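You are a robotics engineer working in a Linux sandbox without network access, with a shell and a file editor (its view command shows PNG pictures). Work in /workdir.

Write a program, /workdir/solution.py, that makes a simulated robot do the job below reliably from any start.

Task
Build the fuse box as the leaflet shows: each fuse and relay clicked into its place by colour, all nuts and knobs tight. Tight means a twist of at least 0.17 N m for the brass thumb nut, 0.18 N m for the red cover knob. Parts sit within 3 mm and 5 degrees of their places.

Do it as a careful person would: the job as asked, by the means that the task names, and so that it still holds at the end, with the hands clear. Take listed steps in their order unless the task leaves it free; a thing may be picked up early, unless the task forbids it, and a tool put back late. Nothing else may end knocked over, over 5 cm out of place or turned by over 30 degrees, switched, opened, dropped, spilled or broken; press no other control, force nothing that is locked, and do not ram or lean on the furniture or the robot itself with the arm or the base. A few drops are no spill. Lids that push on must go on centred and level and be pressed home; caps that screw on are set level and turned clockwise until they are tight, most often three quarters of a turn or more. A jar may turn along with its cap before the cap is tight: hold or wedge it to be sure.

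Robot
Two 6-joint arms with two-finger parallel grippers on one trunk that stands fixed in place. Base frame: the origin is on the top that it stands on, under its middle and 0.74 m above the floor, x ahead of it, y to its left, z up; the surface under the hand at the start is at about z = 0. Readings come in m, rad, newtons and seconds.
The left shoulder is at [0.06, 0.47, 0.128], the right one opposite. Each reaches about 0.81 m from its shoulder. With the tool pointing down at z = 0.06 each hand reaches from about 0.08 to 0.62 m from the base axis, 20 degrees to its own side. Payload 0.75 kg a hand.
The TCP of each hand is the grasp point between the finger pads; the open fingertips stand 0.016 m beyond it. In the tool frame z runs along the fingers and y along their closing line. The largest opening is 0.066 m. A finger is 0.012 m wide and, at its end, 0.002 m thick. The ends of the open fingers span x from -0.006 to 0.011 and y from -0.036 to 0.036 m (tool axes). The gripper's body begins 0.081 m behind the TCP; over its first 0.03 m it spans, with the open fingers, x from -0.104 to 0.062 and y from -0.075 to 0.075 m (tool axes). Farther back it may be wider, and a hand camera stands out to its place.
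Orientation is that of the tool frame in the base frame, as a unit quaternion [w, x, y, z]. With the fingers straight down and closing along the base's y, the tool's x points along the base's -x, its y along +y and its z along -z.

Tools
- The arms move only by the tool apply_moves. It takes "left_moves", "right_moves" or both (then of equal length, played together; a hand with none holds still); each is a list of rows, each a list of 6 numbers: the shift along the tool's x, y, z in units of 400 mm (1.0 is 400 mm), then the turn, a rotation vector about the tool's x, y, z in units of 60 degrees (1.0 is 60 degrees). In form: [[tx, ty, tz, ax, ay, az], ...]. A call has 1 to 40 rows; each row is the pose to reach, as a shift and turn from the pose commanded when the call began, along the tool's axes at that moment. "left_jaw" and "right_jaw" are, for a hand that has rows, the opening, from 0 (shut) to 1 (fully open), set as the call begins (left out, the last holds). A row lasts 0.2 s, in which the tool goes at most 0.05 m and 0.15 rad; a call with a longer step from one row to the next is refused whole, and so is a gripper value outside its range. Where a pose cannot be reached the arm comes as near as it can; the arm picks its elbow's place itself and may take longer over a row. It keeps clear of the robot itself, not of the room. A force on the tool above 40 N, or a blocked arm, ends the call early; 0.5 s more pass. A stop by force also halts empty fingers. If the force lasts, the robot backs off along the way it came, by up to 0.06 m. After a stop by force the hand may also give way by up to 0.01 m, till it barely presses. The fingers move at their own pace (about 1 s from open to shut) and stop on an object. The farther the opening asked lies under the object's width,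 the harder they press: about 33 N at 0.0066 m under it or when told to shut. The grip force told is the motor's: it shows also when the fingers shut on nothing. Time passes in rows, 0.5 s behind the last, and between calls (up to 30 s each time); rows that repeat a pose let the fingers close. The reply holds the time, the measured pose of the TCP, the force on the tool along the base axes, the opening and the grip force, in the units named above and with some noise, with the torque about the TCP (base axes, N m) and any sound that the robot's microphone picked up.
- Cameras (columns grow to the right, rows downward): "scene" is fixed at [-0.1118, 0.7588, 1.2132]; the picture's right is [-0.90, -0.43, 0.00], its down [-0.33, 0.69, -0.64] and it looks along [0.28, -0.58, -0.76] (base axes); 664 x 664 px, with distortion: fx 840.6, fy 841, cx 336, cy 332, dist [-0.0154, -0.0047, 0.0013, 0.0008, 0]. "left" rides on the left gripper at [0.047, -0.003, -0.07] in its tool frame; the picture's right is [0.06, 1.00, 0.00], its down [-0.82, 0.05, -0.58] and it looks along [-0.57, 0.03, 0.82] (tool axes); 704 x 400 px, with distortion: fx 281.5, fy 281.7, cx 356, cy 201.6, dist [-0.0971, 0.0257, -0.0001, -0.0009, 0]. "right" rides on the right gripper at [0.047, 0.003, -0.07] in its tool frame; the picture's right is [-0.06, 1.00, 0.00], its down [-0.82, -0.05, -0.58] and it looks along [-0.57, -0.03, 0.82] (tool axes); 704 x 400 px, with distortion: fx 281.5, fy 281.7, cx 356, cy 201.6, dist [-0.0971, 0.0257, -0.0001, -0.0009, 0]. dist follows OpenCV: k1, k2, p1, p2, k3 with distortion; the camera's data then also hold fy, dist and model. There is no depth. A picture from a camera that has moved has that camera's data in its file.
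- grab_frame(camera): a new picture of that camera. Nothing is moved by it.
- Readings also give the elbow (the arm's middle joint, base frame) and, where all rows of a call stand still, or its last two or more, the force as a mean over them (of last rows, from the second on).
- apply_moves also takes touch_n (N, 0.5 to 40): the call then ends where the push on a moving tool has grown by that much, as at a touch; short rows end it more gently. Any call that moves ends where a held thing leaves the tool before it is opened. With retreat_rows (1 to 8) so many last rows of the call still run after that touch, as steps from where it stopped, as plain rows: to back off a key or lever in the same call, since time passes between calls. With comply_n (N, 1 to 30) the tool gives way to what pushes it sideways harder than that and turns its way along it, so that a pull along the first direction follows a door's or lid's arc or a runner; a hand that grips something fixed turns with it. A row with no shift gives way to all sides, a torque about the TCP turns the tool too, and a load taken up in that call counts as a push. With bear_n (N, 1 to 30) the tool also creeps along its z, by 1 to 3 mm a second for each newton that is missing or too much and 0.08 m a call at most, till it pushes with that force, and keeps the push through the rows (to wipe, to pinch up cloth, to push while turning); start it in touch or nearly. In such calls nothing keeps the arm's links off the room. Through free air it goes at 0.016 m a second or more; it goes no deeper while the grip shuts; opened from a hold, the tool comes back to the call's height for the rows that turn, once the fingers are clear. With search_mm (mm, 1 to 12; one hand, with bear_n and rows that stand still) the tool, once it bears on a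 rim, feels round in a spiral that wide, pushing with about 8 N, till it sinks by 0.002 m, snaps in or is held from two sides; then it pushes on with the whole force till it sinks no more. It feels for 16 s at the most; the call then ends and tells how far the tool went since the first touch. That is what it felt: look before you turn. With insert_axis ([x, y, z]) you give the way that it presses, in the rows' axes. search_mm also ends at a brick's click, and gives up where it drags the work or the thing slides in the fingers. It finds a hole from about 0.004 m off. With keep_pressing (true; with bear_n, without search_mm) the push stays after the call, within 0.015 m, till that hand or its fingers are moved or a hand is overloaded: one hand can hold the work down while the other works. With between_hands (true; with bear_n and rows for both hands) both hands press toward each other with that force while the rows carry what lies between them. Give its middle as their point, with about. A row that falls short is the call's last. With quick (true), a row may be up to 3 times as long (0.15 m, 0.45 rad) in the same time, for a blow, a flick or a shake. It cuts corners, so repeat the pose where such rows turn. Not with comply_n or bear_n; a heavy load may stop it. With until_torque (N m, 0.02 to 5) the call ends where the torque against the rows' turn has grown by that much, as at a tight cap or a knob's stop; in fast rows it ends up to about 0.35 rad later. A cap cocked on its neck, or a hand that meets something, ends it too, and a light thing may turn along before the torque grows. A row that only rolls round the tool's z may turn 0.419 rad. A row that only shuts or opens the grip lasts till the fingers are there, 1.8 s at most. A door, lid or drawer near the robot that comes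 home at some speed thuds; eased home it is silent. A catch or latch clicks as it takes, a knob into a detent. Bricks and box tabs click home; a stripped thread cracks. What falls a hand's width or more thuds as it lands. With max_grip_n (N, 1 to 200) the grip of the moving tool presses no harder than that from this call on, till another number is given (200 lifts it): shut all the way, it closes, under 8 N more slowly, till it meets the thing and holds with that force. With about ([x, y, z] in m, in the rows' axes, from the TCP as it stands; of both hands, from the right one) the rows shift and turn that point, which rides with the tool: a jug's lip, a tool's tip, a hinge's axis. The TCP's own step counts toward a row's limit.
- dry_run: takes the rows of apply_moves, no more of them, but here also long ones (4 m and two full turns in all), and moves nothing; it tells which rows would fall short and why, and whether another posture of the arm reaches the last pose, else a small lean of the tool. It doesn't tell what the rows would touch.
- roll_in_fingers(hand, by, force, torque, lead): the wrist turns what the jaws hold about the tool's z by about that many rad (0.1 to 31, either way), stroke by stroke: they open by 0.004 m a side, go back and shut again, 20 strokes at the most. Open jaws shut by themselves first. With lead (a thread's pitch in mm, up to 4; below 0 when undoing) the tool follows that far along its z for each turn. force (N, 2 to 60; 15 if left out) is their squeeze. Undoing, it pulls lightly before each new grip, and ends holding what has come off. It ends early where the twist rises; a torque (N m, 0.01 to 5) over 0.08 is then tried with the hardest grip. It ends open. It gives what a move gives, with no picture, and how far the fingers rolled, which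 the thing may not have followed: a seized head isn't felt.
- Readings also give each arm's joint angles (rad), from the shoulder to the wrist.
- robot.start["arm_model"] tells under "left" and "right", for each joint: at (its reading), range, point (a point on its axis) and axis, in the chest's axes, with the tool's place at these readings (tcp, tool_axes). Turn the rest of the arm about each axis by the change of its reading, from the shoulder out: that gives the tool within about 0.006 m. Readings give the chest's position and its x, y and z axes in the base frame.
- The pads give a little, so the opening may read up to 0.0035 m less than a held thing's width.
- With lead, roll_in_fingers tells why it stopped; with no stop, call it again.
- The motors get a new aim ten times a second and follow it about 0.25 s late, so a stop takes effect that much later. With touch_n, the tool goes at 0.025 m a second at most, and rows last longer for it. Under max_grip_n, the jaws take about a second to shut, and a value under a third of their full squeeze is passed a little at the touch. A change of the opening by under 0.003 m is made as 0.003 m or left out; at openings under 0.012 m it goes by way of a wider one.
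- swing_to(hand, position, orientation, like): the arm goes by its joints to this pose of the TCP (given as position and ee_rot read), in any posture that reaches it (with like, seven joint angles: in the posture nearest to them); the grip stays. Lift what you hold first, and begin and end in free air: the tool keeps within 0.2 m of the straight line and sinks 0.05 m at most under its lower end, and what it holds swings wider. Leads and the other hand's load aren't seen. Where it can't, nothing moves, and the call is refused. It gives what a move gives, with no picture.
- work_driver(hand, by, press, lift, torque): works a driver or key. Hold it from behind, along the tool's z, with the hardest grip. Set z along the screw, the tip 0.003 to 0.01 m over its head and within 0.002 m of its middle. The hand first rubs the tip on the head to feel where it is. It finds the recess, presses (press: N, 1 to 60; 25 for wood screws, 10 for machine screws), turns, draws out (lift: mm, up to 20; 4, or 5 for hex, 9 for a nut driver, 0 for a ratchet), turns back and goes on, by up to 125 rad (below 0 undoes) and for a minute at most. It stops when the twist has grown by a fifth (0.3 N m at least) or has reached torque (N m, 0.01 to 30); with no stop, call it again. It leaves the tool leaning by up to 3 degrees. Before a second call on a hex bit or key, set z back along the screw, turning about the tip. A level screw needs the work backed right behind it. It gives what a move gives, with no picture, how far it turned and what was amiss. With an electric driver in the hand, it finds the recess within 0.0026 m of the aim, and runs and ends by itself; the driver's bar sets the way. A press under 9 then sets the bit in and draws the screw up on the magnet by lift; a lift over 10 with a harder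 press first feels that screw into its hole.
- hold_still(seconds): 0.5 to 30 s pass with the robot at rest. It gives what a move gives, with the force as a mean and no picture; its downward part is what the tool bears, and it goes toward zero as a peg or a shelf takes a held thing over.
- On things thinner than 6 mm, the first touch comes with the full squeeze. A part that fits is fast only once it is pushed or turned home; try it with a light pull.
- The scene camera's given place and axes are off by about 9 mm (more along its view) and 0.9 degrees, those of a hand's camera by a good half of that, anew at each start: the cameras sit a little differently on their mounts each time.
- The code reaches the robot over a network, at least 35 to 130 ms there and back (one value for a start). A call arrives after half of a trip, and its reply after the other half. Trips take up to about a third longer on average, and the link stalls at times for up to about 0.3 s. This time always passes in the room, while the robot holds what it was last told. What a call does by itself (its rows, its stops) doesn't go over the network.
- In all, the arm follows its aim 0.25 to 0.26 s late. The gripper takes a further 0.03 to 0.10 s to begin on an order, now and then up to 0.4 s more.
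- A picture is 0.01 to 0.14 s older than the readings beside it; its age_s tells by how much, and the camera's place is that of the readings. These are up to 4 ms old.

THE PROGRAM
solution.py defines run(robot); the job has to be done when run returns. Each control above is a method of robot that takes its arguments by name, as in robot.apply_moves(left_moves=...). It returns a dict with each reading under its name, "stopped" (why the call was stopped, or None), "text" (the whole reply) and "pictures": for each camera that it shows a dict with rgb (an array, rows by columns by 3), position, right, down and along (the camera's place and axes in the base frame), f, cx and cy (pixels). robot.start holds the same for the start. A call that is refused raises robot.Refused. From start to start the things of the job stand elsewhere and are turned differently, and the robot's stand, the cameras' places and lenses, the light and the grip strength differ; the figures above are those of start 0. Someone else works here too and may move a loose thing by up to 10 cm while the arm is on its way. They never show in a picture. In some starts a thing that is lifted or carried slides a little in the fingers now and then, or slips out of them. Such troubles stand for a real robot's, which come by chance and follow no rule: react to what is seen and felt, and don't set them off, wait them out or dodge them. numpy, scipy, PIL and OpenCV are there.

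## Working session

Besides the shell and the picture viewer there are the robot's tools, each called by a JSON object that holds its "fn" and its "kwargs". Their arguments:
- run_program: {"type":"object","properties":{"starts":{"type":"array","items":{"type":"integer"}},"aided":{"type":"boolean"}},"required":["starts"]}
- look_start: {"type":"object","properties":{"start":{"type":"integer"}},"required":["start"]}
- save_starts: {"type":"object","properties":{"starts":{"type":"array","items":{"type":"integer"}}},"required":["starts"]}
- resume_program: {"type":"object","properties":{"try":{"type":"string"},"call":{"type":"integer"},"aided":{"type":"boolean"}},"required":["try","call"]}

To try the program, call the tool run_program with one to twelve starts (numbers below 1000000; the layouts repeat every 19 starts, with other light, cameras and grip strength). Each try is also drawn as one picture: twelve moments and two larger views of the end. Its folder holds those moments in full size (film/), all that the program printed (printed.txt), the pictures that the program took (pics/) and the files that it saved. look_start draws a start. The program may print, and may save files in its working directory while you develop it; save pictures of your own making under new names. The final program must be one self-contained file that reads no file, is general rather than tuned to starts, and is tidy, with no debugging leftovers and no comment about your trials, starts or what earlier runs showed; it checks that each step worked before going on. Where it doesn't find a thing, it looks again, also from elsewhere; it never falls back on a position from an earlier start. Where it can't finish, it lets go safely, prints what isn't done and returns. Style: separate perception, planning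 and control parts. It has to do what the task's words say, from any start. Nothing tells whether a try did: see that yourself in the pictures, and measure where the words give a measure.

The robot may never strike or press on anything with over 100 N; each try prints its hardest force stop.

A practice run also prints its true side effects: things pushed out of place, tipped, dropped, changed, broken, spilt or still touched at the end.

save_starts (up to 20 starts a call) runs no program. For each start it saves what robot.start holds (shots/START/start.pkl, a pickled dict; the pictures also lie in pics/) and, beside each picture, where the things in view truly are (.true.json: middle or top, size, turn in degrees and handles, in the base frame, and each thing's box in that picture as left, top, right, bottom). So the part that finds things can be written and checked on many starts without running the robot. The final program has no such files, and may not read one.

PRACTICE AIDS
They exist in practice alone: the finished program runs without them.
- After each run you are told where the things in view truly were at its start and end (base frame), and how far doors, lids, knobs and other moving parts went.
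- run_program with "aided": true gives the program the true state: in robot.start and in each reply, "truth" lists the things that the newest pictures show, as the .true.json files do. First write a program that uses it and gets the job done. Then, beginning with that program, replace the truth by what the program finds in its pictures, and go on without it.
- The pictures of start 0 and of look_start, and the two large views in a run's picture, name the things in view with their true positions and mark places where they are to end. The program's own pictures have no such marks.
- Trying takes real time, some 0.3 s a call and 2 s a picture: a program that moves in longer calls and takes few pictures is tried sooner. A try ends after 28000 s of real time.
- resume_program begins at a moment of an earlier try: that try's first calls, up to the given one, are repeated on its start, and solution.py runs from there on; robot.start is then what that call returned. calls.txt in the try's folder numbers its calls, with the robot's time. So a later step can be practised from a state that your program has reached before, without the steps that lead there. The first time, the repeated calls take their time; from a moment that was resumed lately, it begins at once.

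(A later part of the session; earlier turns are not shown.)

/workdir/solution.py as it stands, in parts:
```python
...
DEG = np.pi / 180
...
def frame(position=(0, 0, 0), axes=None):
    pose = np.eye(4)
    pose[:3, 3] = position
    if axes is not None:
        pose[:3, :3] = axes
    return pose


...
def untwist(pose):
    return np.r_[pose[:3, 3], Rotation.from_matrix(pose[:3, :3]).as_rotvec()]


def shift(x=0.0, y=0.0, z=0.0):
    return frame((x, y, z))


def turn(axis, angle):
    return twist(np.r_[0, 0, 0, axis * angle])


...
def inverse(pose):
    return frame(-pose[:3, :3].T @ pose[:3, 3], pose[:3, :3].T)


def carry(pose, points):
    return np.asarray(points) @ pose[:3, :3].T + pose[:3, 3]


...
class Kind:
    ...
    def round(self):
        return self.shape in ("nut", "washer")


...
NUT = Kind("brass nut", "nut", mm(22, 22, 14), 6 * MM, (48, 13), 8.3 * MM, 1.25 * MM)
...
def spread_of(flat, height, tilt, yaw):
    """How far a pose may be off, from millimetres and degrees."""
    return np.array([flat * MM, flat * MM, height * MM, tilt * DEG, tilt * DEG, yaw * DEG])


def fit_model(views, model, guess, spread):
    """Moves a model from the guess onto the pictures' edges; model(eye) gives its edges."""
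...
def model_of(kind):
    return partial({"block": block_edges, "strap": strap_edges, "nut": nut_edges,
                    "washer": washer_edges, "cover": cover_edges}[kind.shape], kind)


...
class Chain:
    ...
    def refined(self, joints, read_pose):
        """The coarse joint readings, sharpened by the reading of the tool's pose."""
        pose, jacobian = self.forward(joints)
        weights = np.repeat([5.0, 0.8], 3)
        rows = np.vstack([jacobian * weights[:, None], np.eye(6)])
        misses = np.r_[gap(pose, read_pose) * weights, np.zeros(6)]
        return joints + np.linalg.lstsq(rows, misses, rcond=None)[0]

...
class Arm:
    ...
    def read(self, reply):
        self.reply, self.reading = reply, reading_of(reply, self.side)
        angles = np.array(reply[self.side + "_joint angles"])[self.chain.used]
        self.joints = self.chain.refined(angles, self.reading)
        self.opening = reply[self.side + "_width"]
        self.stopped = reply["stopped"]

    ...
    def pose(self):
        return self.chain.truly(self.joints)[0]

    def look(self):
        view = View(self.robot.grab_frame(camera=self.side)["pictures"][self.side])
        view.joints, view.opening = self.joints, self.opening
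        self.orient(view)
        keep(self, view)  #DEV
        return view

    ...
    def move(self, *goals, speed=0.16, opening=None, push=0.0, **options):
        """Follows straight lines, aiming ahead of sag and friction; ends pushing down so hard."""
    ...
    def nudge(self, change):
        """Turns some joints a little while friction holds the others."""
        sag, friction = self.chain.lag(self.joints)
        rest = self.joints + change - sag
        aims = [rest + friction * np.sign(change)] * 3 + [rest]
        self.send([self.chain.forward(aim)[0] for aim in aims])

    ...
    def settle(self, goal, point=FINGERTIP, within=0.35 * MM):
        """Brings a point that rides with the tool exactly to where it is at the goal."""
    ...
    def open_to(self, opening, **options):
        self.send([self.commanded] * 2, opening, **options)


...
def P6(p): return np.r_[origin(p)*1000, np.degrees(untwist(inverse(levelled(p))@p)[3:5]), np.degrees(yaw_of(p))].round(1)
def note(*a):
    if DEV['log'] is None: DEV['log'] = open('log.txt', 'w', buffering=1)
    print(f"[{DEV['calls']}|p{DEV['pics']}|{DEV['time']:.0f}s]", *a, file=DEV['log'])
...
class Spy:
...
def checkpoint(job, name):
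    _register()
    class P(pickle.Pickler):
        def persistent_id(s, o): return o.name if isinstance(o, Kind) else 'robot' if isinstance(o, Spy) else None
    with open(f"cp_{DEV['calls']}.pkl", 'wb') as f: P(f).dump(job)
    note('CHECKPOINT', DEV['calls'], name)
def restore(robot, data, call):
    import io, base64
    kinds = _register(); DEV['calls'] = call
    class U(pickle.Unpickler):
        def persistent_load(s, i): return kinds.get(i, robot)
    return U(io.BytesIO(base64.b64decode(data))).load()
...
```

```bash
cd /workdir && cat src/g_planning.py src/g_zhands.py src/h_survey.py
```

```text
# ======================================================================================
# Planning
# ======================================================================================


@dataclass(eq=False)
class Part:
    kind: Kind
    pose: np.ndarray  # where it was last known to be
    seat: np.ndarray = None  # its place in the box's frame, once it is there


@dataclass
class Solid:
    """A box or an upright cylinder that stands on its frame."""
    pose: np.ndarray
    size: np.ndarray
    round: bool = False

    def distance(self, points):
        local = abs(carry(inverse(self.pose), points) - self.size * Z / 2)
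        if self.round:
            local[:, 0], local[:, 1] = np.hypot(local[:, 0], local[:, 1]), 0
        beyond = local - self.size / 2
        return np.linalg.norm(np.maximum(beyond, 0), axis=1) + np.minimum(beyond.max(1), 0)

    def points(self):
        if self.round:
            local = np.vstack([spokes(12) * self.size / 2 + Z * z for z in (0, self.size[2])])
        else:
            steps = [np.linspace(-side / 2, side / 2, int(side / 0.015) + 2) for side in self.size]
            local = np.array(list(product(*steps))) + self.size * Z / 2
        return carry(self.pose, local)


def solids_of(kind, pose):
    if kind is COVER:
        return [Solid(pose, np.r_[kind.size[:2], LID_HEIGHT]), Solid(pose @ shift(z=LID_HEIGHT), HANDLE_SIZE)]
    solids = [Solid(pose, kind.size, kind.round)]
    if kind is MAIN_FUSE:
        solids.append(Solid(pose @ shift(z=STRAP_FOOT), STRAP_SIZE))
    if kind.shape == "block":
        solids.append(Solid(pose @ shift(z=-BLADES), np.r_[kind.size[:2] - 7 * MM, BLADES]))
    return solids


FIXTURES = {
    "box": [Solid(shift(), BOX_SIZE), Solid(shift(*mm(-20, 92)), mm(46, 68, 34)),
            *(Solid(shift(*stud), np.r_[mm(8, 8), STUD_TOP], True) for stud in STUDS),
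            *(Solid(shift(*post), np.r_[mm(10, 10), POST_TOP], True) for post in POSTS)],
    "rack": [Solid(shift(), RACK_SIZE)],
    "tray": [Solid(shift(), TRAY_SIZE), *(Solid(shift(*peg[:2]), PEG_SIZE, True) for peg in PEGS)]}
TRUNK = [Solid(shift(), mm(110, 110, 80), True), Solid(shift(), mm(60, 60, 900), True)]


@dataclass
class Bench:
    """What is known of the work place."""
    fixtures: dict = field(default_factory=dict)
    parts: list = field(default_factory=list)

    @property
    def box(self):
        return self.fixtures["box"]

    def pose_of(self, part):
        return part.pose if part.seat is None else self.box @ part.seat

    def loose(self, kind):
        return [part for part in self.parts if part.kind is kind and part.seat is None]

    def floor_at(self, point):
        """The height of the table or of the fixture under a point."""
        bodies = [Solid(pose, FIXTURES[name][0].size) for name, pose in self.fixtures.items()]
        return max((body.size[2] for body in bodies if body.distance([point * [1, 1, 0]]) <= 0), default=0.0)

    def solids(self, without=None):
        fixed = [Solid(pose @ solid.pose, solid.size, solid.round)
                 for name, pose in self.fixtures.items() for solid in FIXTURES[name]]
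        return TRUNK + fixed + [solid for part in self.parts if part is not without
                                for solid in solids_of(part.kind, self.pose_of(part))]


def clearance(points, solids):
    return min(float(solid.distance(points).min()) for solid in solids)


def gripper_points(opening):
    """Points on the gripper's outside, in the tool's frame."""
    fingers = [(x, side * (opening / MM / 2 + y), 16 - rise)
               for rise in (0, 6, 14, 24, 36, 50, 70) for side in (-1, 1)
               for x in np.linspace(-5 - 0.3 * rise, 10 + 0.17 * rise, 3 + rise // 14)
               for y in (0, 2 + 0.43 * rise)]
    body = product(np.linspace(-104, 62, 9), np.linspace(-75, 75, 8), [-81])
    camera = product((40, 55, 70), (-22, 0, 22), [-60])
    return mm(*fingers, *body, *camera)


def route(start, goal, load, solids, margin=10 * MM):
    """Waypoints up, across and down that keep the points riding with the tool clear."""
    shares = np.linspace(0, 1, int(steps_for(start, goal, 0.015, 0.15)) + 2)
    passed = [between(start, goal, share) for share in shares]
    sweep = np.vstack([carry(pose, load) - pose[2, 3] * Z for pose in passed])
    low = [solid for solid in solids if solid.size[2] < 0.2]
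    height = max(min(start[2, 3], goal[2, 3]), margin - sweep[:, 2].min())
    sweep = sweep[sweep[:, 2] + height < 0.12]
    while len(sweep) and height < 0.2 and clearance(sweep + height * Z, low) < margin:
        height += 8 * MM
    return [shift(z=max(0, height - pose[2, 3])) @ pose for pose in (start, goal)] + [goal]


def viewpoint(arm, point, heading, distance, lean=0.0):
    """A pose within reach from which the camera sees the point between the fingertips."""
    sight = origin(arm.mount) + unit(FINGERTIP - origin(arm.mount)) * distance
    outwards = wrapped(arm.chain.bearing(point) - heading)
    for share, raised in ((0, 0), (0, 10), (0, 20), (0.5, 20), (1, 20), (1, 35), (1, 50)):
        hand = hand_pose((0, 0, 0), heading + share * outwards, lean - raised * DEG)
        hand = frame(point - carry(hand, sight)) @ hand
        if arm.chain.ease(hand) > 0:
            return hand
    raise Setback("it is too far away to be seen")


def grip_on(kind, pose, heading, lean=0.0, depth=None):
    """The hand's pose with its fingertips on a part that stands upright."""
    hand = hand_pose((0, 0, 0), heading, lean)
    tips = carry(pose, (kind.height - (depth or kind.grip_depth)) * Z)
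    return frame(tips - carry(hand, FINGERTIP)) @ hand


def roomiest_grip(arm, kind, pose, solids, preferred):
    """The grip on a part that leaves the fingers most room, and the opening to come with."""
    if kind.round and tilt_of(pose) > 15 * DEG:
        headings = np.arctan2(pose[1, 2], pose[0, 2]) + np.array([0, np.pi])
    elif kind.round:
        headings = preferred + np.arange(0, 360, 15) * DEG
    else:
        headings = yaw_of(pose) + np.array([0, np.pi])
    choices = []
    for heading, play in product(headings, mm(10, 7, 4.5)):
        grip = grip_on(kind, pose, heading)
        if arm.chain.ease(grip) > 0:
            points = carry(shift(z=2 * MM) @ grip, gripper_points(kind.size[1] + play))
            room = min(clearance(points, solids), 2 * MM) + play / 5
            choices.append((room / MM - 0.3 * abs(wrapped(heading - preferred)), grip, kind.size[1] + play))
    if not choices:
        raise Setback(f"the {kind.name} is out of reach")
    return max(choices, key=lambda choice: choice[0])[1:]


def meeting_place(arms, solids):
    """The freest spot on the table that both arms reach."""
    spots = np.array(list(product(np.arange(0.1, 0.4, 0.01), np.arange(-0.11, 0.115, 0.01), [0.003])))
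    room = np.min([solid.distance(spots) - min(solid.size[2], 0.1) * 0.7 for solid in solids], 0)
    stretch = np.max([np.linalg.norm((spots - arm.chain.shoulder)[:, :2], axis=1) for arm in arms], 0)
    for spot in spots[np.argsort(0.3 * stretch - np.minimum(room, 0.05))] * [1, 1, 0]:
        if all(arm.chain.ease(hand_pose(spot + 0.05 * Z, arm.chain.bearing(spot))) > 0.05 for arm in arms):
            return spot
    raise Setback("the arms have no place in common")


# ======================================================================================
# The job: handling
# ======================================================================================


class Hands:
    """The two arms, of which one at a time works in the middle, and the part that it holds."""

    def __init__(self, robot, bench):
        self.left, self.right = Arm(robot, "left"), Arm(robot, "right")
        self.bench, self.working = bench, None
        self.part = self.hold = None  # the held part and its pose in the tool's frame

    def home(self, arm):
        return hand_pose(arm.chain.shoulder * [1, 0.94, 0] + [0.33, 0, 0.2], 0, 0.35)

    def begin(self):
        for arm in sorted((self.left, self.right), key=lambda arm: abs(arm.reading[1, 3])):
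            arm.swing(arm.chain.solve(shift(z=0.03) @ self.home(arm)))

    def travel(self, arm, goal):
        """Takes a hand to the goal above everything on the way; an empty one opens fully."""
        if self.working not in (None, arm):
            self.travel(self.working, self.home(self.working))
        self.working = arm
        load = [gripper_points(arm.opening if self.part else WIDEST)]
        if self.part:
            load += [solid.points() for solid in solids_of(self.part.kind, self.hold)]
        way = route(arm.pose, goal, np.vstack(load), self.bench.solids(self.part))
        arm.move(*way, opening=None if self.part else WIDEST)


# ======================================================================================
# The job: looking round
# ======================================================================================

FULL_TURN = np.arange(0, 360, 3) * DEG
HALF_TURN = FULL_TURN[:60]
LANDMARKS = {"box": box_model, "rack": rack_model, "tray": tray_model, "cover": model_of(COVER)}


def find_landmark(view, name, scales=(1.0,)):
    """The best fit of a large thing anywhere below the camera."""
    middle, span = carry(view.hand, -0.04 * X) * [1, 1, 0], 0.24
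    if name == "box":
        guesses = propose_box(view, middle, span, FULL_TURN, scales)
    elif name == "cover":
        guesses = propose_cover(view, middle, span, HALF_TURN, scales)
    else:
        size = RACK_SIZE if name == "rack" else TRAY_SIZE
        guesses = [guess @ turn(Z, angle) for angle in (0, np.pi)
                   for guess in propose_plate(view, size, middle, span, HALF_TURN, scales)]
    return best_fit([view], LANDMARKS[name], guesses, spread_of(3, 6, 2.5, 2))


def is_sure(fit):
    return fit.share > 0.7 and fit.matched > 85


class Lookout:
    """Finds the things of the job with the hands' cameras and keeps the arms calibrated."""

    def __init__(self, bench, hands):
        self.bench, self.hands, self.sightings, self.places = bench, hands, [], {}

    def find_camera(self, arm):
        views, home = [], self.hands.home(arm)
        for index in range(9):
            aside = shift(-0.015 * index, -0.04 * index * home[1, 3], -0.04)
            arm.move(aside @ home, opening=WIDEST / (1 + index % 2))
            views.append(arm.look())
            mount = find_mount(views, arm.mount) if len(views) > 2 else None
            if mount is not None:
                note(arm.side, 'mount', untwist(inverse(arm.mount) @ mount) * 1000, origin(mount) * 1000)  #DEV
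                arm.mount = mount
                return
        raise Setback(f"the {arm.side} camera does not show its fingers")

    def view_of(self, arm, point, heading, distance, lean=0.0):
        self.hands.travel(arm, viewpoint(arm, point, heading, distance, lean))
        return arm.look()

    def record(self, arm, view, name, fit):
        self.sightings.append(
            Sighting(arm.chain, view.joints, name, inverse(view.hand) @ fit.pose, fit.covariance))
        self.places = calibrate(self.sightings)
        self.bench.fixtures.update({name: self.places[name] for name in FIXTURES if name in self.places})
        note('sight', arm.side, name, P6(fit.pose), round(fit.matched), round(fit.share, 2), 'chi', calibrate.last.std().round(2))  #DEV

    def seek(self, arm, name, distances):
        """Looks over the arm's half of the table until the thing is seen."""
        side = np.sign(arm.chain.shoulder[1])
        for x, y in product((0.27, 0.37, 0.17), distances):
            self.hands.travel(arm, viewpoint(arm, np.array([x, side * y, 0]), -side * np.pi / 2, 0.29, 0.35))
            view = arm.look()
            fit = find_landmark(view, name, (0.92, 0.96, 1, 1.04, 1.08))
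            if is_sure(fit):
                return self.record(arm, view, name, fit)
            note('not seen', name, P6(fit.pose), round(fit.matched), round(fit.share, 2))  #DEV
        raise Setback(f"the {name} was not found")

    def circle_round(self, arm, name, stances):
        """Views a large thing from several sides, which also calibrates the arm."""
        views, side = [], np.sign(arm.chain.shoulder[1])
        for heading, lean, distance in stances:
            view = self.view_of(arm, origin(self.places[name]), -side * heading * DEG, distance, lean * DEG)
            fit = fit_model([view], LANDMARKS[name], self.places[name], spread_of(4, 4, 1.5, 1.5))
            if not is_sure(fit):
                fit = find_landmark(view, name, (0.92, 0.96, 1, 1.04, 1.08))
            if is_sure(fit):
                self.record(arm, view, name, fit)
            else: note('missed', name, P6(fit.pose), round(fit.matched), round(fit.share, 2))  #DEV
            views.append(view)
        for view in views:
            arm.orient(view)
        return views

    def survey_right(self):
        arm = self.hands.right
        self.find_camera(arm)
        self.seek(arm, "box", (0.13, 0.25, 0.02))
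        self.circle_round(arm, "box", ((170, 10, 0.24), (90, 0, 0.22), (20, 25, 0.24), (-40, 0, 0.24)))
        self.seek(arm, "rack", (0.42, 0.3, 0.55))
        views = self.circle_round(arm, "rack", ((0, 20, 0.26), (-60, 10, 0.22), (90, 0, 0.2)))
        rack = self.bench.fixtures["rack"]
        for slots, kinds in ((FUSE_SLOTS, [FUSES[colour] for colour in FUSE_ORDER]),
                             (RELAY_SLOTS, [RELAYS[colour] for colour in RELAY_ORDER])):
            poses = [rack @ frame(slot) for slot in slots]
            self.bench.parts += map(Part, sort_by_colour(views, poses, kinds), poses)
        note([p.kind.name for p in self.bench.parts])  #DEV

    def survey_left(self):
        arm = self.hands.left
        self.find_camera(arm)
        self.circle_round(arm, "box", ((90, 10, 0.27), (130, 0, 0.23), (50, 0, 0.23)))
        self.seek(arm, "cover", (0.2, 0.32, 0.08))
        self.circle_round(arm, "cover", ((170, 15, 0.25), (-50, 0, 0.25)))
        self.bench.parts.append(Part(COVER, self.places["cover"]))
        self.seek(arm, "tray", (0.2, 0.32, 0.08))
        views = self.circle_round(arm, "tray", ((-60, 0, 0.23), (0, 20, 0.25), (150, 10, 0.22), (90, 20, 0.21)))
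        for kind, count in ((MAIN_FUSE, 1), (KNOB, 2), (NUT, 2), (WASHER, 2)):
            for pose in self.discover(views, kind, origin(self.bench.fixtures["tray"]))[:count]:
                self.bench.parts.append(Part(kind, pose))
                note(kind.name, P6(pose))  #DEV

    def discover(self, views, kind, middle, moved=None):
        """Poses of the parts of a kind in sight, other than those that are known; best first."""
        floors = 0.0, TRAY_TOP, RACK_SIZE[2], BOX_TOP
        if kind is WASHER:
            guesses = [guess for view, floor in product(views, floors)
                       for guess in propose_washers(view, np.r_[middle[:2], floor], 0.14)]
        else:
            guesses = [level(*view.point_at(pixel, floor + 0.6 * kind.height)[:2], floor, yaw * DEG)
                       for view in views for pixel in coloured_spots(view, kind) for floor in floors
                       for yaw in ([0] if kind.round else range(0, 180, 20))]
        guesses = [guess for guess in guesses if abs(self.bench.floor_at(origin(guess)) - guess[2, 3]) < MM]
        if kind is WASHER:
            guesses += washers_at_pegs(self.bench.fixtures["tray"])
        spread = spread_of(2, 0.6, 2 if kind is WASHER else 0.5, 6)
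        fits = [fit_model(views, model_of(kind), guess, spread) for guess in guesses]
        known = [self.bench.pose_of(part) for part in self.bench.parts
                 if part is not moved and part.kind is not COVER]
        found = []
        for fit in sorted(fits, key=lambda fit: -fit.matched * fit.share):
            if fit.share > 0.68 and fit.matched > 28 and all(apart(fit.pose, other) > 12 * MM for other in known + found):
                found.append(fit.pose)
                note('   discovered', kind.name, P6(fit.pose), round(fit.matched), round(fit.share, 2))  #DEV
        return found

    def locate(self, arm, part, heading):
        """Takes a close look at a loose part and updates its pose."""
        kind = part.kind
        headings = [heading + 50 * DEG, heading] if tilt_of(part.pose) > 15 * DEG else [heading]
        views = [self.view_of(arm, carry(part.pose, kind.height * Z), way, 0.135, 10 * DEG) for way in headings]
        fit = fit_model(views, model_of(kind), part.pose, spread_of(2, 0.3, 3 if len(views) > 1 else 0.3, 2))
        note('locate', kind.name, P6(fit.pose), gap(part.pose, fit.pose)[:3] * 1000, round(fit.matched), round(fit.share, 2))  #DEV
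        if fit.share < 0.5 or fit.matched < 20:
            raise Setback(f"the {kind.name} is not where it was")
        part.pose = fit.pose
```

```bash
cd /workdir && cat exp/e4.py; echo ------; cat exp/e2.py; echo ------; cat dev/hooks.py; echo -----; cat dev/build.sh dev/cp.sh dev/lib.py dev/v.py
```

```text
def run(robot):
    robot = Spy(robot); bench = Bench(); H = Hands(robot, bench); Lk = Lookout(bench, H); H.begin(); Lk.survey_right(); Lk.survey_left()
    def st(a, tag, target):
        note(tag, 'part', P6(inverse(target) @ a.pose @ H.hold), 'F', a.reply[a.side + '_contact_force'], 'M', a.reply[a.side + '_moment'], 'w', a.opening, a.reply[a.side + '_grip_force'])
    def pick(a, part, preferred):
        kind = part.kind
        g, o = roomiest_grip(a, kind, part.pose, bench.solids(part), preferred); Lk.locate(a, part, heading_of(g))
        g, o = roomiest_grip(a, kind, part.pose, bench.solids(part), heading_of(g)); note('grip', np.degrees(heading_of(g)), o)
        if kind is NUT: g = g @ shift(x=0.002)
        a.move(shift(z=0.02) @ g, opening=o); a.move(shift(z=0.003) @ g, speed=0.05); a.dip(g, FINGERTIP, 0.002, 0.001 if kind is WASHER else 0)
        note('tips', carry(a.pose, FINGERTIP) * 1000); a.open_to(0)
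        H.part = part; H.hold = inverse(a.pose) @ part.pose; H.hold[1, 3] = 0
        if kind.round and tilt_of(part.pose) < 0.3: H.hold = frame(origin(H.hold), np.diag([-1, 1, -1]))
        st(a, 'gripped', part.pose); a.move(shift(z=0.02) @ a.pose, speed=0.04); st(a, 'lifted', part.pose)
        if a.opening < 0.01: raise Setback('missed')
    def inhand(a):
        v = a.look(); f = fit_model([v], model_of(H.part.kind), v.hand @ H.hold, spread_of(1, 0.7, 3, 0.7)); note('in hand', P6(inverse(v.hand @ H.hold) @ f.pose), round(f.matched), round(f.share, 2), origin(inverse(v.hand) @ f.pose) * 1000)
        H.hold = inverse(v.hand) @ f.pose; return v
    try:
      for kind, seat in ((MAIN_FUSE, level(0.071, 0, BOX_TOP, np.pi / 2)), (WASHER, level(*STUDS[0], 0.0367, np.pi / 2)), (WASHER, level(*STUDS[1], 0.0367, np.pi / 2)), (NUT, level(*STUDS[0], 0.0391, np.pi / 2)), (NUT, level(*STUDS[1], 0.0391, np.pi / 2))):
        part = bench.loose(kind)[0]; a = H.left
        if kind is MAIN_FUSE and abs(yaw_of(part.pose)) > 1.6: part.pose = part.pose @ turn(Z, np.pi)
        pick(a, part, -0.5)
        spot = meeting_place((H.left, H.right), bench.solids(part)); note('spot', spot)
        g = grip_on(kind, level(*spot, 0), 0.0); H.travel(a, shift(z=0.02) @ g); inhand(a)
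        low = min(s.points()[:, 2].min() for s in solids_of(kind, g @ H.hold)); g = shift(z=-low) @ g
        a.move(g, speed=0.04); st(a, 'down', level(*spot, 0)); a.open_to(kind.size[1] + 0.008); part.pose = levelled(a.pose @ H.hold, 0); H.part = None; a.move(shift(z=0.03) @ a.pose)
        a = H.right; pick(a, part, 0.0 if kind is MAIN_FUSE else 0.8)
        rise = STUD_TOP - seat[2, 3] - (STRAP_FOOT if kind is MAIN_FUSE else 0)
        H.travel(a, shift(z=rise + 0.012) @ bench.box @ seat @ inverse(H.hold)); v = inhand(a)
        f = fit_model([v], box_model, bench.box, spread_of(1.5, 0.5, 0.2, 0.5)); note('box', P6(inverse(bench.box) @ f.pose), round(f.matched), round(f.share, 2))
        top = f.pose @ seat @ shift(z=rise); at = lambda z: shift(z=z) @ top @ inverse(H.hold)
        a.move(at(0.003), speed=0.04); a.dip(at(0), origin(H.hold), 0.002, 0.003); st(a, 'dipped', top); a.look()
        if kind is not NUT:
            a.move(at(-rise + 0.001), speed=0.03); st(a, 'down', top); a.look(); a.open_to(kind.size[1] + 0.008)
        else:
            a.move(at(-0.003), push=5); st(a, 'pushed', top); inhand(a); checkpoint((bench, H, Lk, top), 'nut')
            if seat[1, 3] < 0:
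                for k in range(5):
                    a.read(robot.roll_in_fingers(hand='right', by=12, lead=1.25, torque=0.25, force=20)); st(a, 'rolled', top); note(a.reply['right_joint angles']); a.look()
                    if a.stopped and 'tight' in a.stopped: break
                a.commanded = a.reading
            else:
                a.move(a.pose); a.open_to(kind.size[1] + 0.008); a.look()
        H.part = None; part.seat = seat; a.move(shift(z=0.04) @ a.pose, speed=0.06); a.swing()
        Lk.view_of(a, origin(top), yaw_of(top), 0.14)
    except Setback as e: note('SETBACK', e); a.look()
------
def run(robot):
    robot = Spy(robot); bench = Bench(); H = Hands(robot, bench); Lk = Lookout(bench, H); H.begin(); Lk.survey_right(); a = H.right
    def st(tag, target):
        note(tag, 'part', P6(inverse(target) @ a.pose @ H.hold), 'F', a.reply['right_contact_force'], 'w', a.opening, a.reply['right_grip_force'])
    todo = [(RELAYS[c], s) for c, s in zip(RELAY_ORDER, RELAY_SOCKETS)][:3] + [(FUSES[c], s) for c, s in zip(FUSE_ORDER, FUSE_SOCKETS)][:4]
    for n, (kind, sock) in enumerate(todo):
        part = bench.loose(kind)[0]; heading = yaw_of(part.pose) + np.pi
        v = Lk.view_of(a, carry(part.pose, kind.height * Z), heading, 0.13)
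        f = fit_model([v], model_of(kind), part.pose, spread_of(1, 0.3, 0.2, 0.5)); note(kind.name, P6(inverse(part.pose) @ f.pose), round(f.matched), round(f.share, 2))
        part.pose = f.pose; g = grip_on(kind, part.pose, heading)
        a.move(shift(z=0.02) @ g, opening=kind.size[1] + 0.012); a.move(g, speed=0.05); a.settle(g, 1 * MM); a.open_to(0)
        H.part = part; H.hold = inverse(a.pose) @ part.pose; H.hold[1, 3] = 0; st('gripped', part.pose)
        a.move(shift(z=0.02) @ a.pose, speed=0.04); st('lifted', part.pose)
        top = bench.box @ shift(*sock, BOX_TOP)
        H.travel(a, shift(z=0.03) @ top @ inverse(H.hold)); v = a.look()
        f = fit_model([v], model_of(kind), v.hand @ H.hold, spread_of(1, 0.5, 1, 0.5)); note('in hand', P6(inverse(v.hand @ H.hold) @ f.pose), round(f.matched), round(f.share, 2))
        H.hold = inverse(v.hand) @ f.pose
        f = fit_model([v], box_model, bench.box, spread_of(1.5, 0.7, 0.2, 0.5)); note('box', P6(inverse(bench.box) @ f.pose), round(f.matched), round(f.share, 2))
        top = f.pose @ shift(*sock, BOX_TOP); at = lambda z: shift(z=z) @ top @ inverse(H.hold)
        a.move(at(0.013), speed=0.05); st('over', top); a.settle(at(0.013), 0.6 * MM, origin(H.hold)); st('settled', top)
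        for z in (0.005, 0.001, -0.004):
            a.move(at(z), speed=0.03); st(f'down {z}', top)
        a.look()
        if n % 2 == 0:
            for push in (5, 10, 15, 20, 25, 30):
                z = (inverse(top) @ a.pose @ H.hold)[2, 3]
                ok = a.move(at(z - 0.001), push=push); st(f'push {push}', top)
                if not ok or 'click' in a.reply['text']: break
            a.move(a.pose); st('relaxed', top); a.look(); a.open_to(kind.size[1] + 0.01)
            a.move(shift(z=0.03) @ a.pose, speed=0.08)
        else:
            a.send([a.commanded] * 3, bear_n=28, search_mm=3); st('search', top); a.look()
            a.open_to(kind.size[1] + 0.01); st('opened', top)
            a.commanded = a.reading; a.move(shift(z=0.03) @ a.pose, speed=0.08); st('up', top); a.swing()
        H.part = None
        v = Lk.view_of(a, carry(top, 0.02 * Z), yaw_of(top) + np.pi, 0.14)
    Lk.view_of(a, carry(bench.box, [-0.05, 0, 0.04]), yaw_of(top) + np.pi / 2, 0.17, -0.3)
------
import sys, pickle, time, os, traceback
np.set_printoptions(precision=2, suppress=True, linewidth=200)
DEV = dict(log=None, calls=0, pics=0, views=[], moves=[], time=0)
def P6(p): return np.r_[origin(p)*1000, np.degrees(untwist(inverse(levelled(p))@p)[3:5]), np.degrees(yaw_of(p))].round(1)
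def note(*a):
    if DEV['log'] is None: DEV['log'] = open('log.txt', 'w', buffering=1)
    print(f"[{DEV['calls']}|p{DEV['pics']}|{DEV['time']:.0f}s]", *a, file=DEV['log'])
def keep(arm, view):
    view.index = DEV['pics']
    with open('views.pkl', 'ab') as f: pickle.dump(dict(index=DEV['pics'], side=arm.side, joints=view.joints, opening=view.opening, hand=view.hand, pose=view.pose, mount=arm.mount, call=DEV['calls']), f)
def moved(arm, path, sense, goal, push):
    with open('moves.pkl', 'ab') as f: pickle.dump(dict(side=arm.side, start=path[0], goal=path[-1], sense=sense, got=arm.joints, miss=gap(goal, arm.pose), push=push, call=DEV['calls'], J=arm.chain.forward(path[-1])[1], n=len(path)), f)
KNOWN = ('left', 'right', 'taken', 'chest', 'text', 'time', 'stopped', 'truth', 'pictures', 'stops so far', 'arm_model')
class Spy:
    def __init__(s, robot): s._r = robot; s.start = robot.start; s.Refused = robot.Refused; s.truth = robot.start.get('truth')
    def __getattr__(s, name):
        def call(**kw):
            try: r = getattr(s._r, name)(**kw)
            except s.Refused as e: note('REFUSED', name, e); raise
            DEV['calls'] += 1; DEV['time'] = r.get('time', DEV['time'])
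            if r.get('pictures'): DEV['pics'] += 1
            if r.get('truth'): s.truth = r['truth']
            extra = {k: v for k, v in r.items() if not k.startswith(KNOWN)}
            if extra or r.get('stopped'): note('   <', name, r.get('stopped'), extra)
            return r
        return call
def _register():
    import types
    m = types.ModuleType(Bench.__module__); m.__dict__.update(globals()); sys.modules[Bench.__module__] = m
    return {k.name: k for k in [*FUSES.values(), *RELAYS.values(), MAIN_FUSE, WASHER, NUT, KNOB, COVER]}
def checkpoint(job, name):
    _register()
    class P(pickle.Pickler):
        def persistent_id(s, o): return o.name if isinstance(o, Kind) else 'robot' if isinstance(o, Spy) else None
    with open(f"cp_{DEV['calls']}.pkl", 'wb') as f: P(f).dump(job)
    note('CHECKPOINT', DEV['calls'], name)
def restore(robot, data, call):
    import io, base64
    kinds = _register(); DEV['calls'] = call
    class U(pickle.Unpickler):
        def persistent_load(s, i): return kinds.get(i, robot)
    return U(io.BytesIO(base64.b64decode(data))).load()
-----
#!/bin/sh
# build.sh [script]: with a script, a practice build; without, the final file
cd /workdir
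if [ -n "$1" ]; then cat src/*.py dev/hooks.py "$@" > solution.py
else cat src/*.py | grep -v '#DEV' > solution.py; fi
python3 -m py_compile solution.py
#!/bin/sh
# cp.sh run call script : build a script that resumes from a checkpoint (CP, CP_CALL)
cd /workdir; echo "CP='$(base64 -w0 runs/$1/cp_$2.pkl)'; CP_CALL=$2" > tmp/cp.py; dev/build.sh tmp/cp.py $3
import glob,pickle,json,sys,time
for _f in sorted(glob.glob('/workdir/src/*.py')): exec(compile(open(_f).read(),_f,'exec'))
np.set_printoptions(precision=2,suppress=True,linewidth=170)
def qpose(l,h):
    q=l[h+'_ee_rot']; return frame(l[h+'_position'],Rotation.from_quat([q[1],q[2],q[3],q[0]]).as_matrix())
def start_of(s): return pickle.load(open(f'/workdir/shots/{s}/start.pkl','rb'))
def truth(s): return json.load(open(f'/workdir/shots/{s%19}/pics/000_scene.true.json'))['things']
def P6(p): return np.r_[origin(p)*1000,np.degrees(untwist(inverse(levelled(p))@p)[3:5]),np.degrees(yaw_of(p))]
def draw(view,items,scale=2,crop=None):
    im=(255*(view.rgb[:,:,::-1]/255)**0.7*(0.6+0.4*view.clear[...,None])).astype(np.uint8)
    im=cv2.resize(im,None,fx=scale,fy=scale,interpolation=cv2.INTER_CUBIC); allp=[]
    for k,(model,pose) in enumerate(items):
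        for e in model(origin(inverse(pose)@view.pose)):
            for p in view.project(pose,e.points):
                p=(p+0.5)*scale-0.5; allp.append(p); cv2.circle(im,(int(p[0]*4),int(p[1]*4)),4,[(0,255,0),(255,0,255),(0,255,255)][k%3],-1,cv2.LINE_AA,2)
    if crop:
        c=np.mean(allp,0); im=cv2.getRectSubPix(im,crop,(float(np.clip(c[0],0,im.shape[1])),float(np.clip(c[1],0,im.shape[0]))))
    return im[::-1,::-1].copy()
def sheet(ims,cols,name='/workdir/tmp/a.png'):
    ims=list(ims)
    while len(ims)%cols: ims.append(np.zeros_like(ims[0]))
    cv2.imwrite(name,np.vstack([np.hstack(ims[k:k+cols]) for k in range(0,len(ims),cols)]))
def records(f):
    out=[]
    with open(f,'rb') as h:
        while True:
            try: out.append(pickle.load(h))
            except EOFError: return out
def rundir(r):
    return r if '/' in r else sorted(glob.glob(f'/workdir/runs/*{r}'))[-1]
def load_view(r,rec):
    f=sorted(g for g in glob.glob(rundir(r)+'/pics/*.png') if '/000_' not in g and 'scene' not in g)
    f=sorted(f,key=lambda g:int(g.split('/')[-1].split('_')[0]))[rec['index']-1]
    p=json.load(open(f[:-4]+'.json')); p['rgb']=cv2.imread(f)[:,:,::-1]
    v=View(p); v.raw=p['rgb']; v.__dict__.update(rec); hide_fingers(v); return v
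def views_of(r,idx=None):
    R=records(rundir(r)+'/views.pkl')
    return [load_view(r,R[i-1]) for i in (idx if idx is not None else range(1,len(R)+1))]
def cal_views(r,idx):
    Ld,Rd,Lm,Rm,B=pickle.load(open(rundir(r)+'/cal.pkl','rb')); vs=views_of(r,idx)
    for v in vs:
        ch=Chain.__new__(Chain); ch.__dict__=Ld if v.side=='left' else Rd
        v.hand=ch.truly(v.joints)[0]; v.pose=v.hand@(Lm if v.side=='left' else Rm); hide_fingers(v)
    return vs,B
def ortho(v,pose,w,h,cell,grid=0.01):
    xs=np.arange(-w/2,w/2,cell); ys=np.arange(h/2,-h/2,-cell)
    P=np.stack(np.meshgrid(xs,ys,[0.]),-1)[:,:,0]
    im=cv2.remap(np.ascontiguousarray(v.raw[:,:,::-1]),v.project(pose,P).astype(np.float32),None,cv2.INTER_CUBIC)
    im=(255*(im/255.)**0.75).astype(np.uint8)
    for gx in np.arange(-50,50)*grid:
        for gy in np.arange(-50,50)*grid:
            cv2.circle(im,(int(round((gx+w/2)/cell)),int(round((h/2-gy)/cell))),3 if abs(gx)+abs(gy)<1e-9 else 1,(0,255,0),-1)
    return im
def scatter(sets,title='',size=(340,280),lim=None):
    im=np.full((size[1],size[0],3),255,np.uint8); A=np.vstack([np.c_[x,y] for x,y in sets]); lo,hi=(A.min(0),A.max(0)) if lim is None else map(np.array,lim)
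    f=lambda x,y:(int(15+(x-lo[0])/(hi[0]-lo[0]+1e-9)*(size[0]-30)),int(size[1]-15-(y-lo[1])/(hi[1]-lo[1]+1e-9)*(size[1]-45)))
    cv2.line(im,f(lo[0],0),f(hi[0],0),(180,)*3); cv2.line(im,f(0,lo[1]),f(0,hi[1]),(180,)*3); cv2.rectangle(im,f(*lo),f(*hi),(0,0,0))
    for k,(x,y) in enumerate(sets):
        for a,b in zip(x,y): cv2.circle(im,f(a,b),2,[(255,0,0),(0,0,255),(0,160,0),(0,0,0)][k%4],-1)
    cv2.putText(im,f'{title} x{lo[0]:.1f}..{hi[0]:.1f} y{lo[1]:.1f}..{hi[1]:.1f}',(3,15),0,.42,(0,0,0)); return im
from lib import *
# v.py run cols scale crop idx...
r,cols,sc,cr=sys.argv[1],int(sys.argv[2]),float(sys.argv[3]),int(sys.argv[4]); ims=[]
for v in views_of(r,[int(i) for i in sys.argv[5:]]):
    im=v.raw[::-1,::-1,::-1][:,cr:704-cr].copy(); im=cv2.resize(im,None,fx=sc,fy=sc,interpolation=cv2.INTER_CUBIC if sc>1 else cv2.INTER_AREA)
    cv2.putText(im,f'p{v.index}',(4,14),0,0.5,(0,255,255),1); ims.append(im)
sheet(ims,cols)
```

```bash
cd /workdir && ls runs/010_start2 runs/010_start2/pics | head -120 | tr '\n' ' '; echo; tail -40 runs/010_start2/log.txt | cut -c1-330; tail -40 runs/010_start2/calls.txt | cut -c1-200
```

```text
runs/010_start2: calls.txt cp_245.pkl cp_302.pkl film film.png log.txt moves.pkl pics printed.txt solution.py views.pkl  runs/010_start2/pics: 000_left.json 000_left.png 000_right.json 000_right.png 000_scene.json 000_scene.png 004_right.json 004_right.png 007_right.json 007_right.png 009_right.json 009_right.png 012_right.json 012_right.png 015_right.json 015_right.png 017_right.json 017_right.png 020_right.json 020_right.png 022_right.json 022_right.png 025_right.json 025_right.png 028_right.json 028_right.png 030_right.json 030_right.png 033_right.json 033_right.png 035_left.json 035_left.png 037_left.json 037_left.png 040_left.json 040_left.png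 044_left.json 044_left.png 046_left.json 046_left.png 049_left.json 049_left.png 052_left.json 052_left.png 055_left.json 055_left.png 058_left.json 058_left.png 061_left.json 061_left.png 064_left.json 064_left.png 066_left.json 066_left.png 069_left.json 069_left.png 071_left.json 071_left.png 074_left.json 074_left.png 087_left.json 087_left.png 094_right.json 094_right.png 110_right.json 110_right.png 118_right.json 118_right.png 120_right.json 120_right.png 126_right.json 126_right.png 129_left.json 129_left.png 146_left.json 146_left.png 153_right.json 153_right.png 169_right.json 169_right.png 175_right.json 175_right.png 177_right.json 177_right.png 182_right.json 182_right.png 186_left.json 186_left.png 188_left.json 188_left.png 197_left.json 197_left.png 204_right.json 204_right.png 220_right.json 220_right.png 225_right.json 225_right.png 227_right.json 227_right.png 232_right.json 232_right.png 236_left.json 236_left.png 245_left.json 245_left.png 
[244|p53|488s] pushed part [-0.3  0.1 -3.8 -0.1  0.3  0. ] F [0.3, 2.5, 7.5] M [-0.07, -0.02, -0.01] w 0.0215 29.9
[245|p54|488s] in hand [ 0.2  0.   0.3 -1.  -3.  -0. ] 32 0.73 [ 0.07 -0.37 24.63]
[245|p54|488s] CHECKPOINT 245 nut
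[246|p54|550s]    < roll_in_fingers None {'fingers rolled': 3.822, 'strokes': 4}
[246|p54|550s] rolled part [  -0.1    0.7  -12.2   -0.9   -3.1 -115.6] F [0.7, 0.9, -0.5] M [0.2, 0.02, -0.01] w 0.0653 0.1
[246|p54|550s] [1.304, -0.098, 0.0, 2.257, -0.028, 0.967, 3.051]
[248|p55|624s]    < roll_in_fingers None {'fingers rolled': 2.827, 'strokes': 4}
[248|p55|624s] rolled part [  0.7   0.3 -13.9  -2.5  -3.3 -86.7] F [0.6, 1.3, 1.0] M [-0.11, -0.05, 0.08] w 0.066 0.1
[248|p55|624s] [1.285, -0.084, 0.0, 2.248, -0.003, 0.977, 2.517]
[250|p56|692s]    < roll_in_fingers the grip shut on nothing {'fingers rolled': 1.047, 'strokes': 1}
[250|p56|692s] rolled part [  4.4   5.8 -23.   -1.7  -1.5  -9.6] F [-0.6, 3.1, 0.6] M [-0.19, -0.02, 0.03] w 0.0 23.3
[250|p56|692s] [1.281, -0.047, 0.0, 2.243, 0.002, 0.942, 1.164]
[252|p57|694s]    < roll_in_fingers the jaws are shut, and hold nothing {'fingers rolled': 0.0, 'strokes': 0}
[252|p57|694s] rolled part [  4.2   5.7 -23.1  -1.7  -1.5  -9.6] F [-0.6, 2.6, 1.3] M [-0.19, 0.0, 0.04] w 0.0 22.8
[252|p57|694s] [1.281, -0.047, 0.0, 2.244, 0.002, 0.942, 1.164]
[254|p58|696s]    < roll_in_fingers the jaws are shut, and hold nothing {'fingers rolled': 0.0, 'strokes': 0}
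[254|p58|696s] rolled part [  4.2   5.6 -23.1  -1.7  -1.5  -9.6] F [0.0, 1.9, 0.8] M [-0.15, -0.03, 0.07] w 0.0 23.0
[254|p58|696s] [1.281, -0.049, 0.0, 2.244, 0.002, 0.941, 1.164]
[262|p61|711s] locate brass nut [403.7 275.    5.   -0.    0.    0. ] [ 0.92 -0.8   0.02] 44 0.86
[262|p61|711s] grip -28.64788975654116 0.032
[272|p61|727s]     settled 7 [ 1.36 -1.15  0.58]
[273|p61|728s] tips [402.99 275.11  13.  ]
[274|p61|729s] gripped part [ -0.2  -0.3   0.   -0.2   0.3 -28.6] F [-2.9, 1.3, -0.4] M [0.11, 0.09, -0.07] w 0.0217 30.3
[275|p61|732s] lifted part [  1.   -0.8  18.2  -0.1   0.4 -28.2] F [0.0, -0.1, -1.7] M [0.04, -0.01, 0.01] w 0.0217 30.2
[275|p61|732s] spot [0.25 0.02 0.  ]
[277|p62|736s] in hand [ 0.4  0.2  0.3 -0.1 -0.6  0. ] 27 0.62 [ 1.99  0.16 23.69]
[278|p62|738s] down part [ 1.5 -2.3 -0.1 -0.3 -0.6  0. ] F [3.0, -7.1, 2.4] M [0.28, 0.07, -0.02] w 0.0217 29.7
[283|p63|752s] locate brass nut [252.4  20.3   0.   -0.   -0.   -0. ] [0.05 2.17 0.04] 44 0.85
[283|p63|752s] grip 45.836623610465864 0.032
[291|p63|765s]     settled 6 [ 0.04 -0.13 -0.07]
[292|p63|766s] tips [251.48  19.32   7.3 ]
[293|p63|767s] gripped part [-0.   0.   0.   0.   0.1 45.8] F [2.5, 8.1, 0.4] M [-0.19, 0.02, 0.02] w 0.0217 30.0
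[294|p63|769s] lifted part [-0.3 -0.4 17.2 -0.1  0.4 45.8] F [3.8, 10.1, -0.9] M [-0.16, 0.16, -0.02] w 0.0217 29.9
[296|p64|774s] in hand [ 1.2 -0.7  0.6  0.3 -1.2  0. ] 16 0.39 [ 0.68 -0.66 22.66]
[296|p64|774s] box [ 0.1  2.2  0.5 -0.1  0.1 -1.1] 29 0.21
[298|p64|777s]     settled 1 [-0.35  0.04 -0.4 ]
[299|p64|778s] dipped part [-0.9 -0.4 -3.2 -0.8  0.8  0.1] F [0.3, 0.2, -0.4] M [-0.1, 0.03, -0.03] w 0.0217 30.1
[301|p65|781s] pushed part [-0.8 -1.3 -5.3 -0.5  0.3 -0. ] F [-0.9, -0.5, 1.4] M [0.0, 0.01, 0.01] w 0.0217 30.3
[302|p66|781s] in hand [ 0.5  0.3  0.3 -1.8 -1.5 -0. ] 23 0.54 [ 0.23 -0.34 22.32]
[302|p66|781s] CHECKPOINT 302 nut
270 723.9 s apply_moves
271 725.3 s apply_moves
272 726.7 s apply_moves
273 728.1 s apply_moves
274 729.3 s apply_moves
275 731.5 s apply_moves
276 735.8 s apply_moves
277 735.8 s grab_frame
278 738.1 s apply_moves
279 739.3 s apply_moves
280 741.1 s apply_moves
281 746.4 s apply_moves
282 751.8 s apply_moves
283 751.9 s grab_frame
284 754.2 s apply_moves
285 756.2 s apply_moves
286 757.6 s apply_moves
287 759.0 s apply_moves
288 760.4 s apply_moves
289 761.8 s apply_moves
290 763.2 s apply_moves
291 764.6 s apply_moves
292 766.0 s apply_moves
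293 767.2 s apply_moves
294 769.4 s apply_moves
295 773.5 s apply_moves
296 773.6 s grab_frame
297 775.7 s apply_moves
298 777.1 s apply_moves
299 778.5 s apply_moves
300 778.6 s grab_frame
301 781.2 s apply_moves
302 781.3 s grab_frame
303 783.1 s apply_moves
304 784.3 s apply_moves
305 784.4 s grab_frame
306 786.8 s apply_moves
307 787.6 s swing_to
308 789.8 s apply_moves
309 789.9 s grab_frame
```

```bash
cd /workdir/dev && python3 v.py 010_start2 3 1.0 120 52 53 54 55 56 57 60 64 66
```

```text
(no output)
```

View /workdir/tmp/a.png

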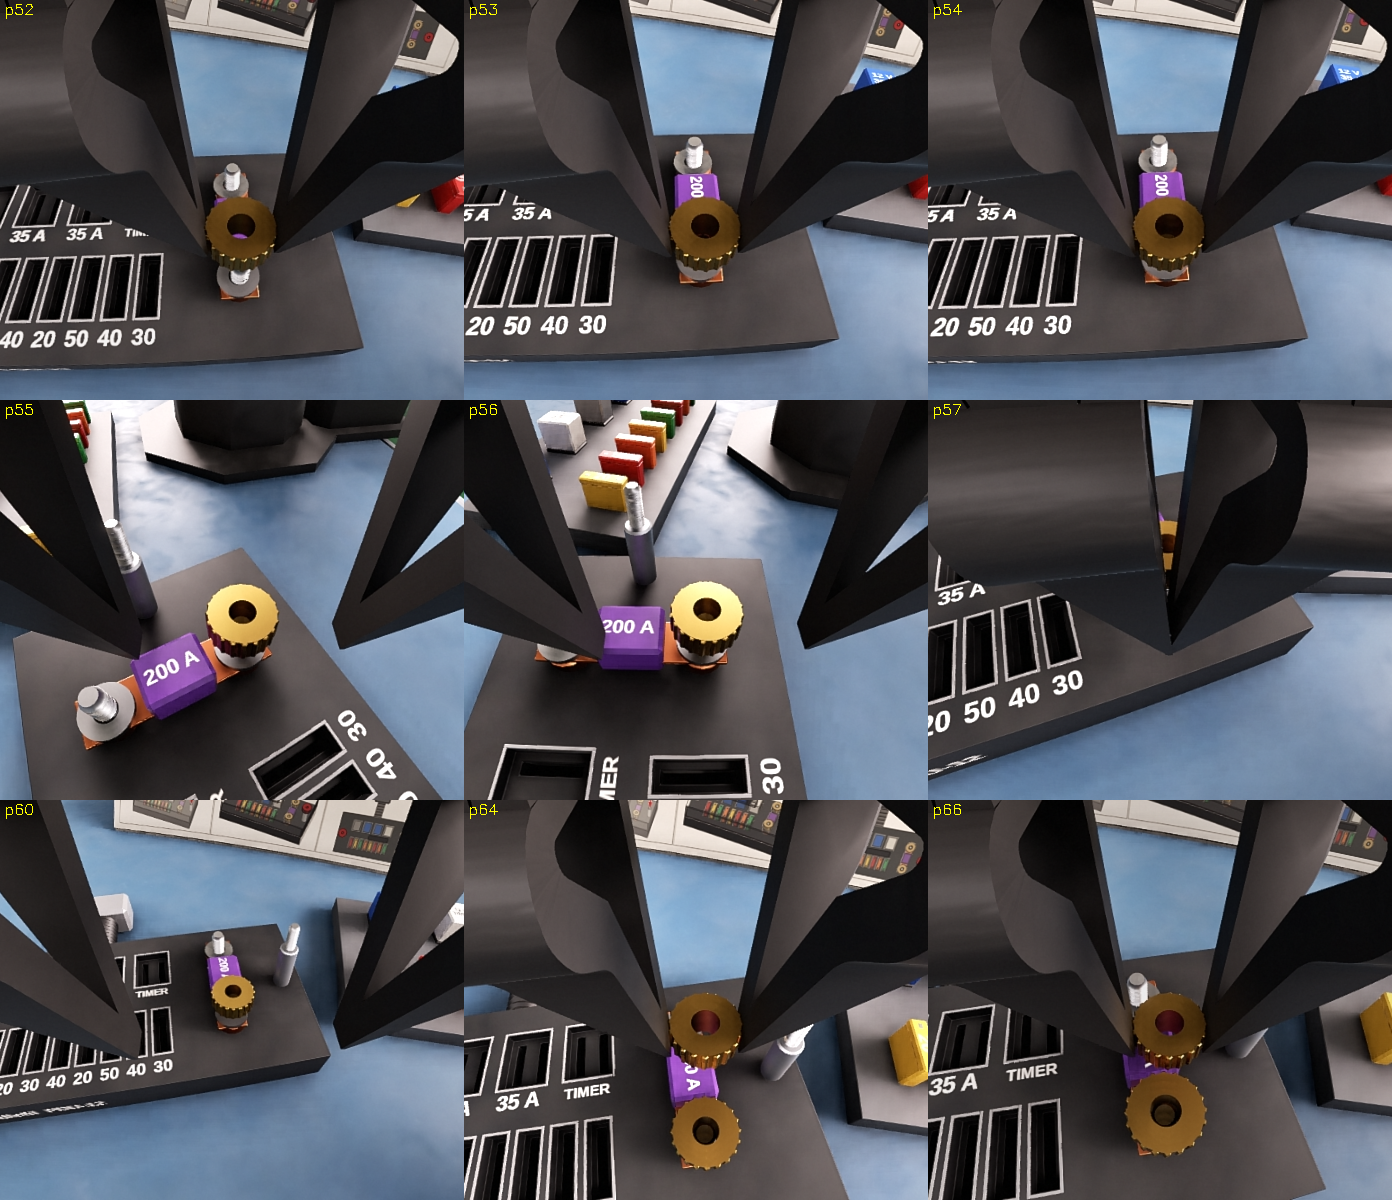

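```bash
cd /workdir && cat > exp/e5.py <<'EOF'
def run(robot):
    robot = Spy(robot); bench, H, Lk, top = restore(robot, CP, CP_CALL); a = H.right
    def st(tag):
        cq = a.chain.refined(a.joints, a.commanded)
        note(tag, 'tips', P6(inverse(top) @ a.pose @ shift(z=0.016) @ turn(Y, np.pi)), 'F', a.reply['right_contact_force'], 'M', a.reply['right_moment'], 'w', a.opening, a.reply['right_grip_force'], 'j6', a.joints[5].round(3), 'lag', (untwist(inverse(a.reading) @ a.commanded)[5] * 1000).round(1))
    def roll(angle, rate=0.4, **kw):
        n = int(abs(angle) / rate) + 1
        a.read(robot.apply_moves(right_moves=[[0, 0, 0, 0, 0, angle * (i + 1) / n / (60 * DEG)] for i in range(n)], **kw))
        if a.stopped:
            note(a.reply['text'][:600]); a.commanded = a.commanded @ turn(Z, untwist(inverse(a.commanded) @ a.reading)[5])
        else: a.commanded = a.commanded @ turn(Z, angle)
    def nut(z):
        v = a.look(); f = fit_model([v], model_of(NUT), top @ shift(z=z), spread_of(1, 2, 0.3, 1)); b = fit_model([v], box_model, bench.box, spread_of(1.5, 0.5, 0.2, 0.5))
        note('   nut', P6(inverse(top) @ f.pose), round(f.share, 2), 'box', P6(inverse(bench.box) @ b.pose), round(b.matched), round(b.share, 2)); return (inverse(top) @ f.pose)[2, 3]
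    note('axis', carry(inverse(a.chain.tool), a.chain.pivots[5]) * 1000, a.chain.axes[5] @ a.chain.tool[:3, :3], a.chain.errors[10:] * 1000)
    st('start'); z = -0.004
    for k in range(12):
        while a.joints[5] < 2.85:
            roll(min(1.5, 2.9 - a.joints[5]), 0.2, until_torque=0.1); st('roll')
            if a.stopped: break
        if a.stopped: break
        a.nudge(np.zeros(6)); a.open_to(0.029); st('open'); z = nut(z)
        roll(-5.8); st('back'); z = nut(z)
        g = frame(carry(top, (z + 0.014 - 0.005 + 0.016) * Z), a.pose[:3, :3]); a.settle(g, 0.016 * Z); a.open_to(0); st('shut')
    checkpoint((bench, H, Lk, top), 'snug'); nut(z)
    for k in range(14):
        if a.joints[5] > 2.95: break
        roll(0.04, 0.02); st('tighten')
        if k % 3 == 2: nut(z)
    a.nudge(np.zeros(6)); a.open_to(0.029); nut(z); a.move(shift(z=0.04) @ a.pose, speed=0.06); a.look()
EOF
dev/cp.sh 010_start2 245 exp/e5.py; ls -la solution.py; sed -n 243,247p runs/010_start2/calls.txt
```

```text
-rw-r--r-- 1 agent agent 105082 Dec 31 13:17 solution.py
243 485.9 s grab_frame
244 488.5 s apply_moves
245 488.6 s grab_frame
246 550.2 s roll_in_fingers
247 550.3 s grab_frame
```

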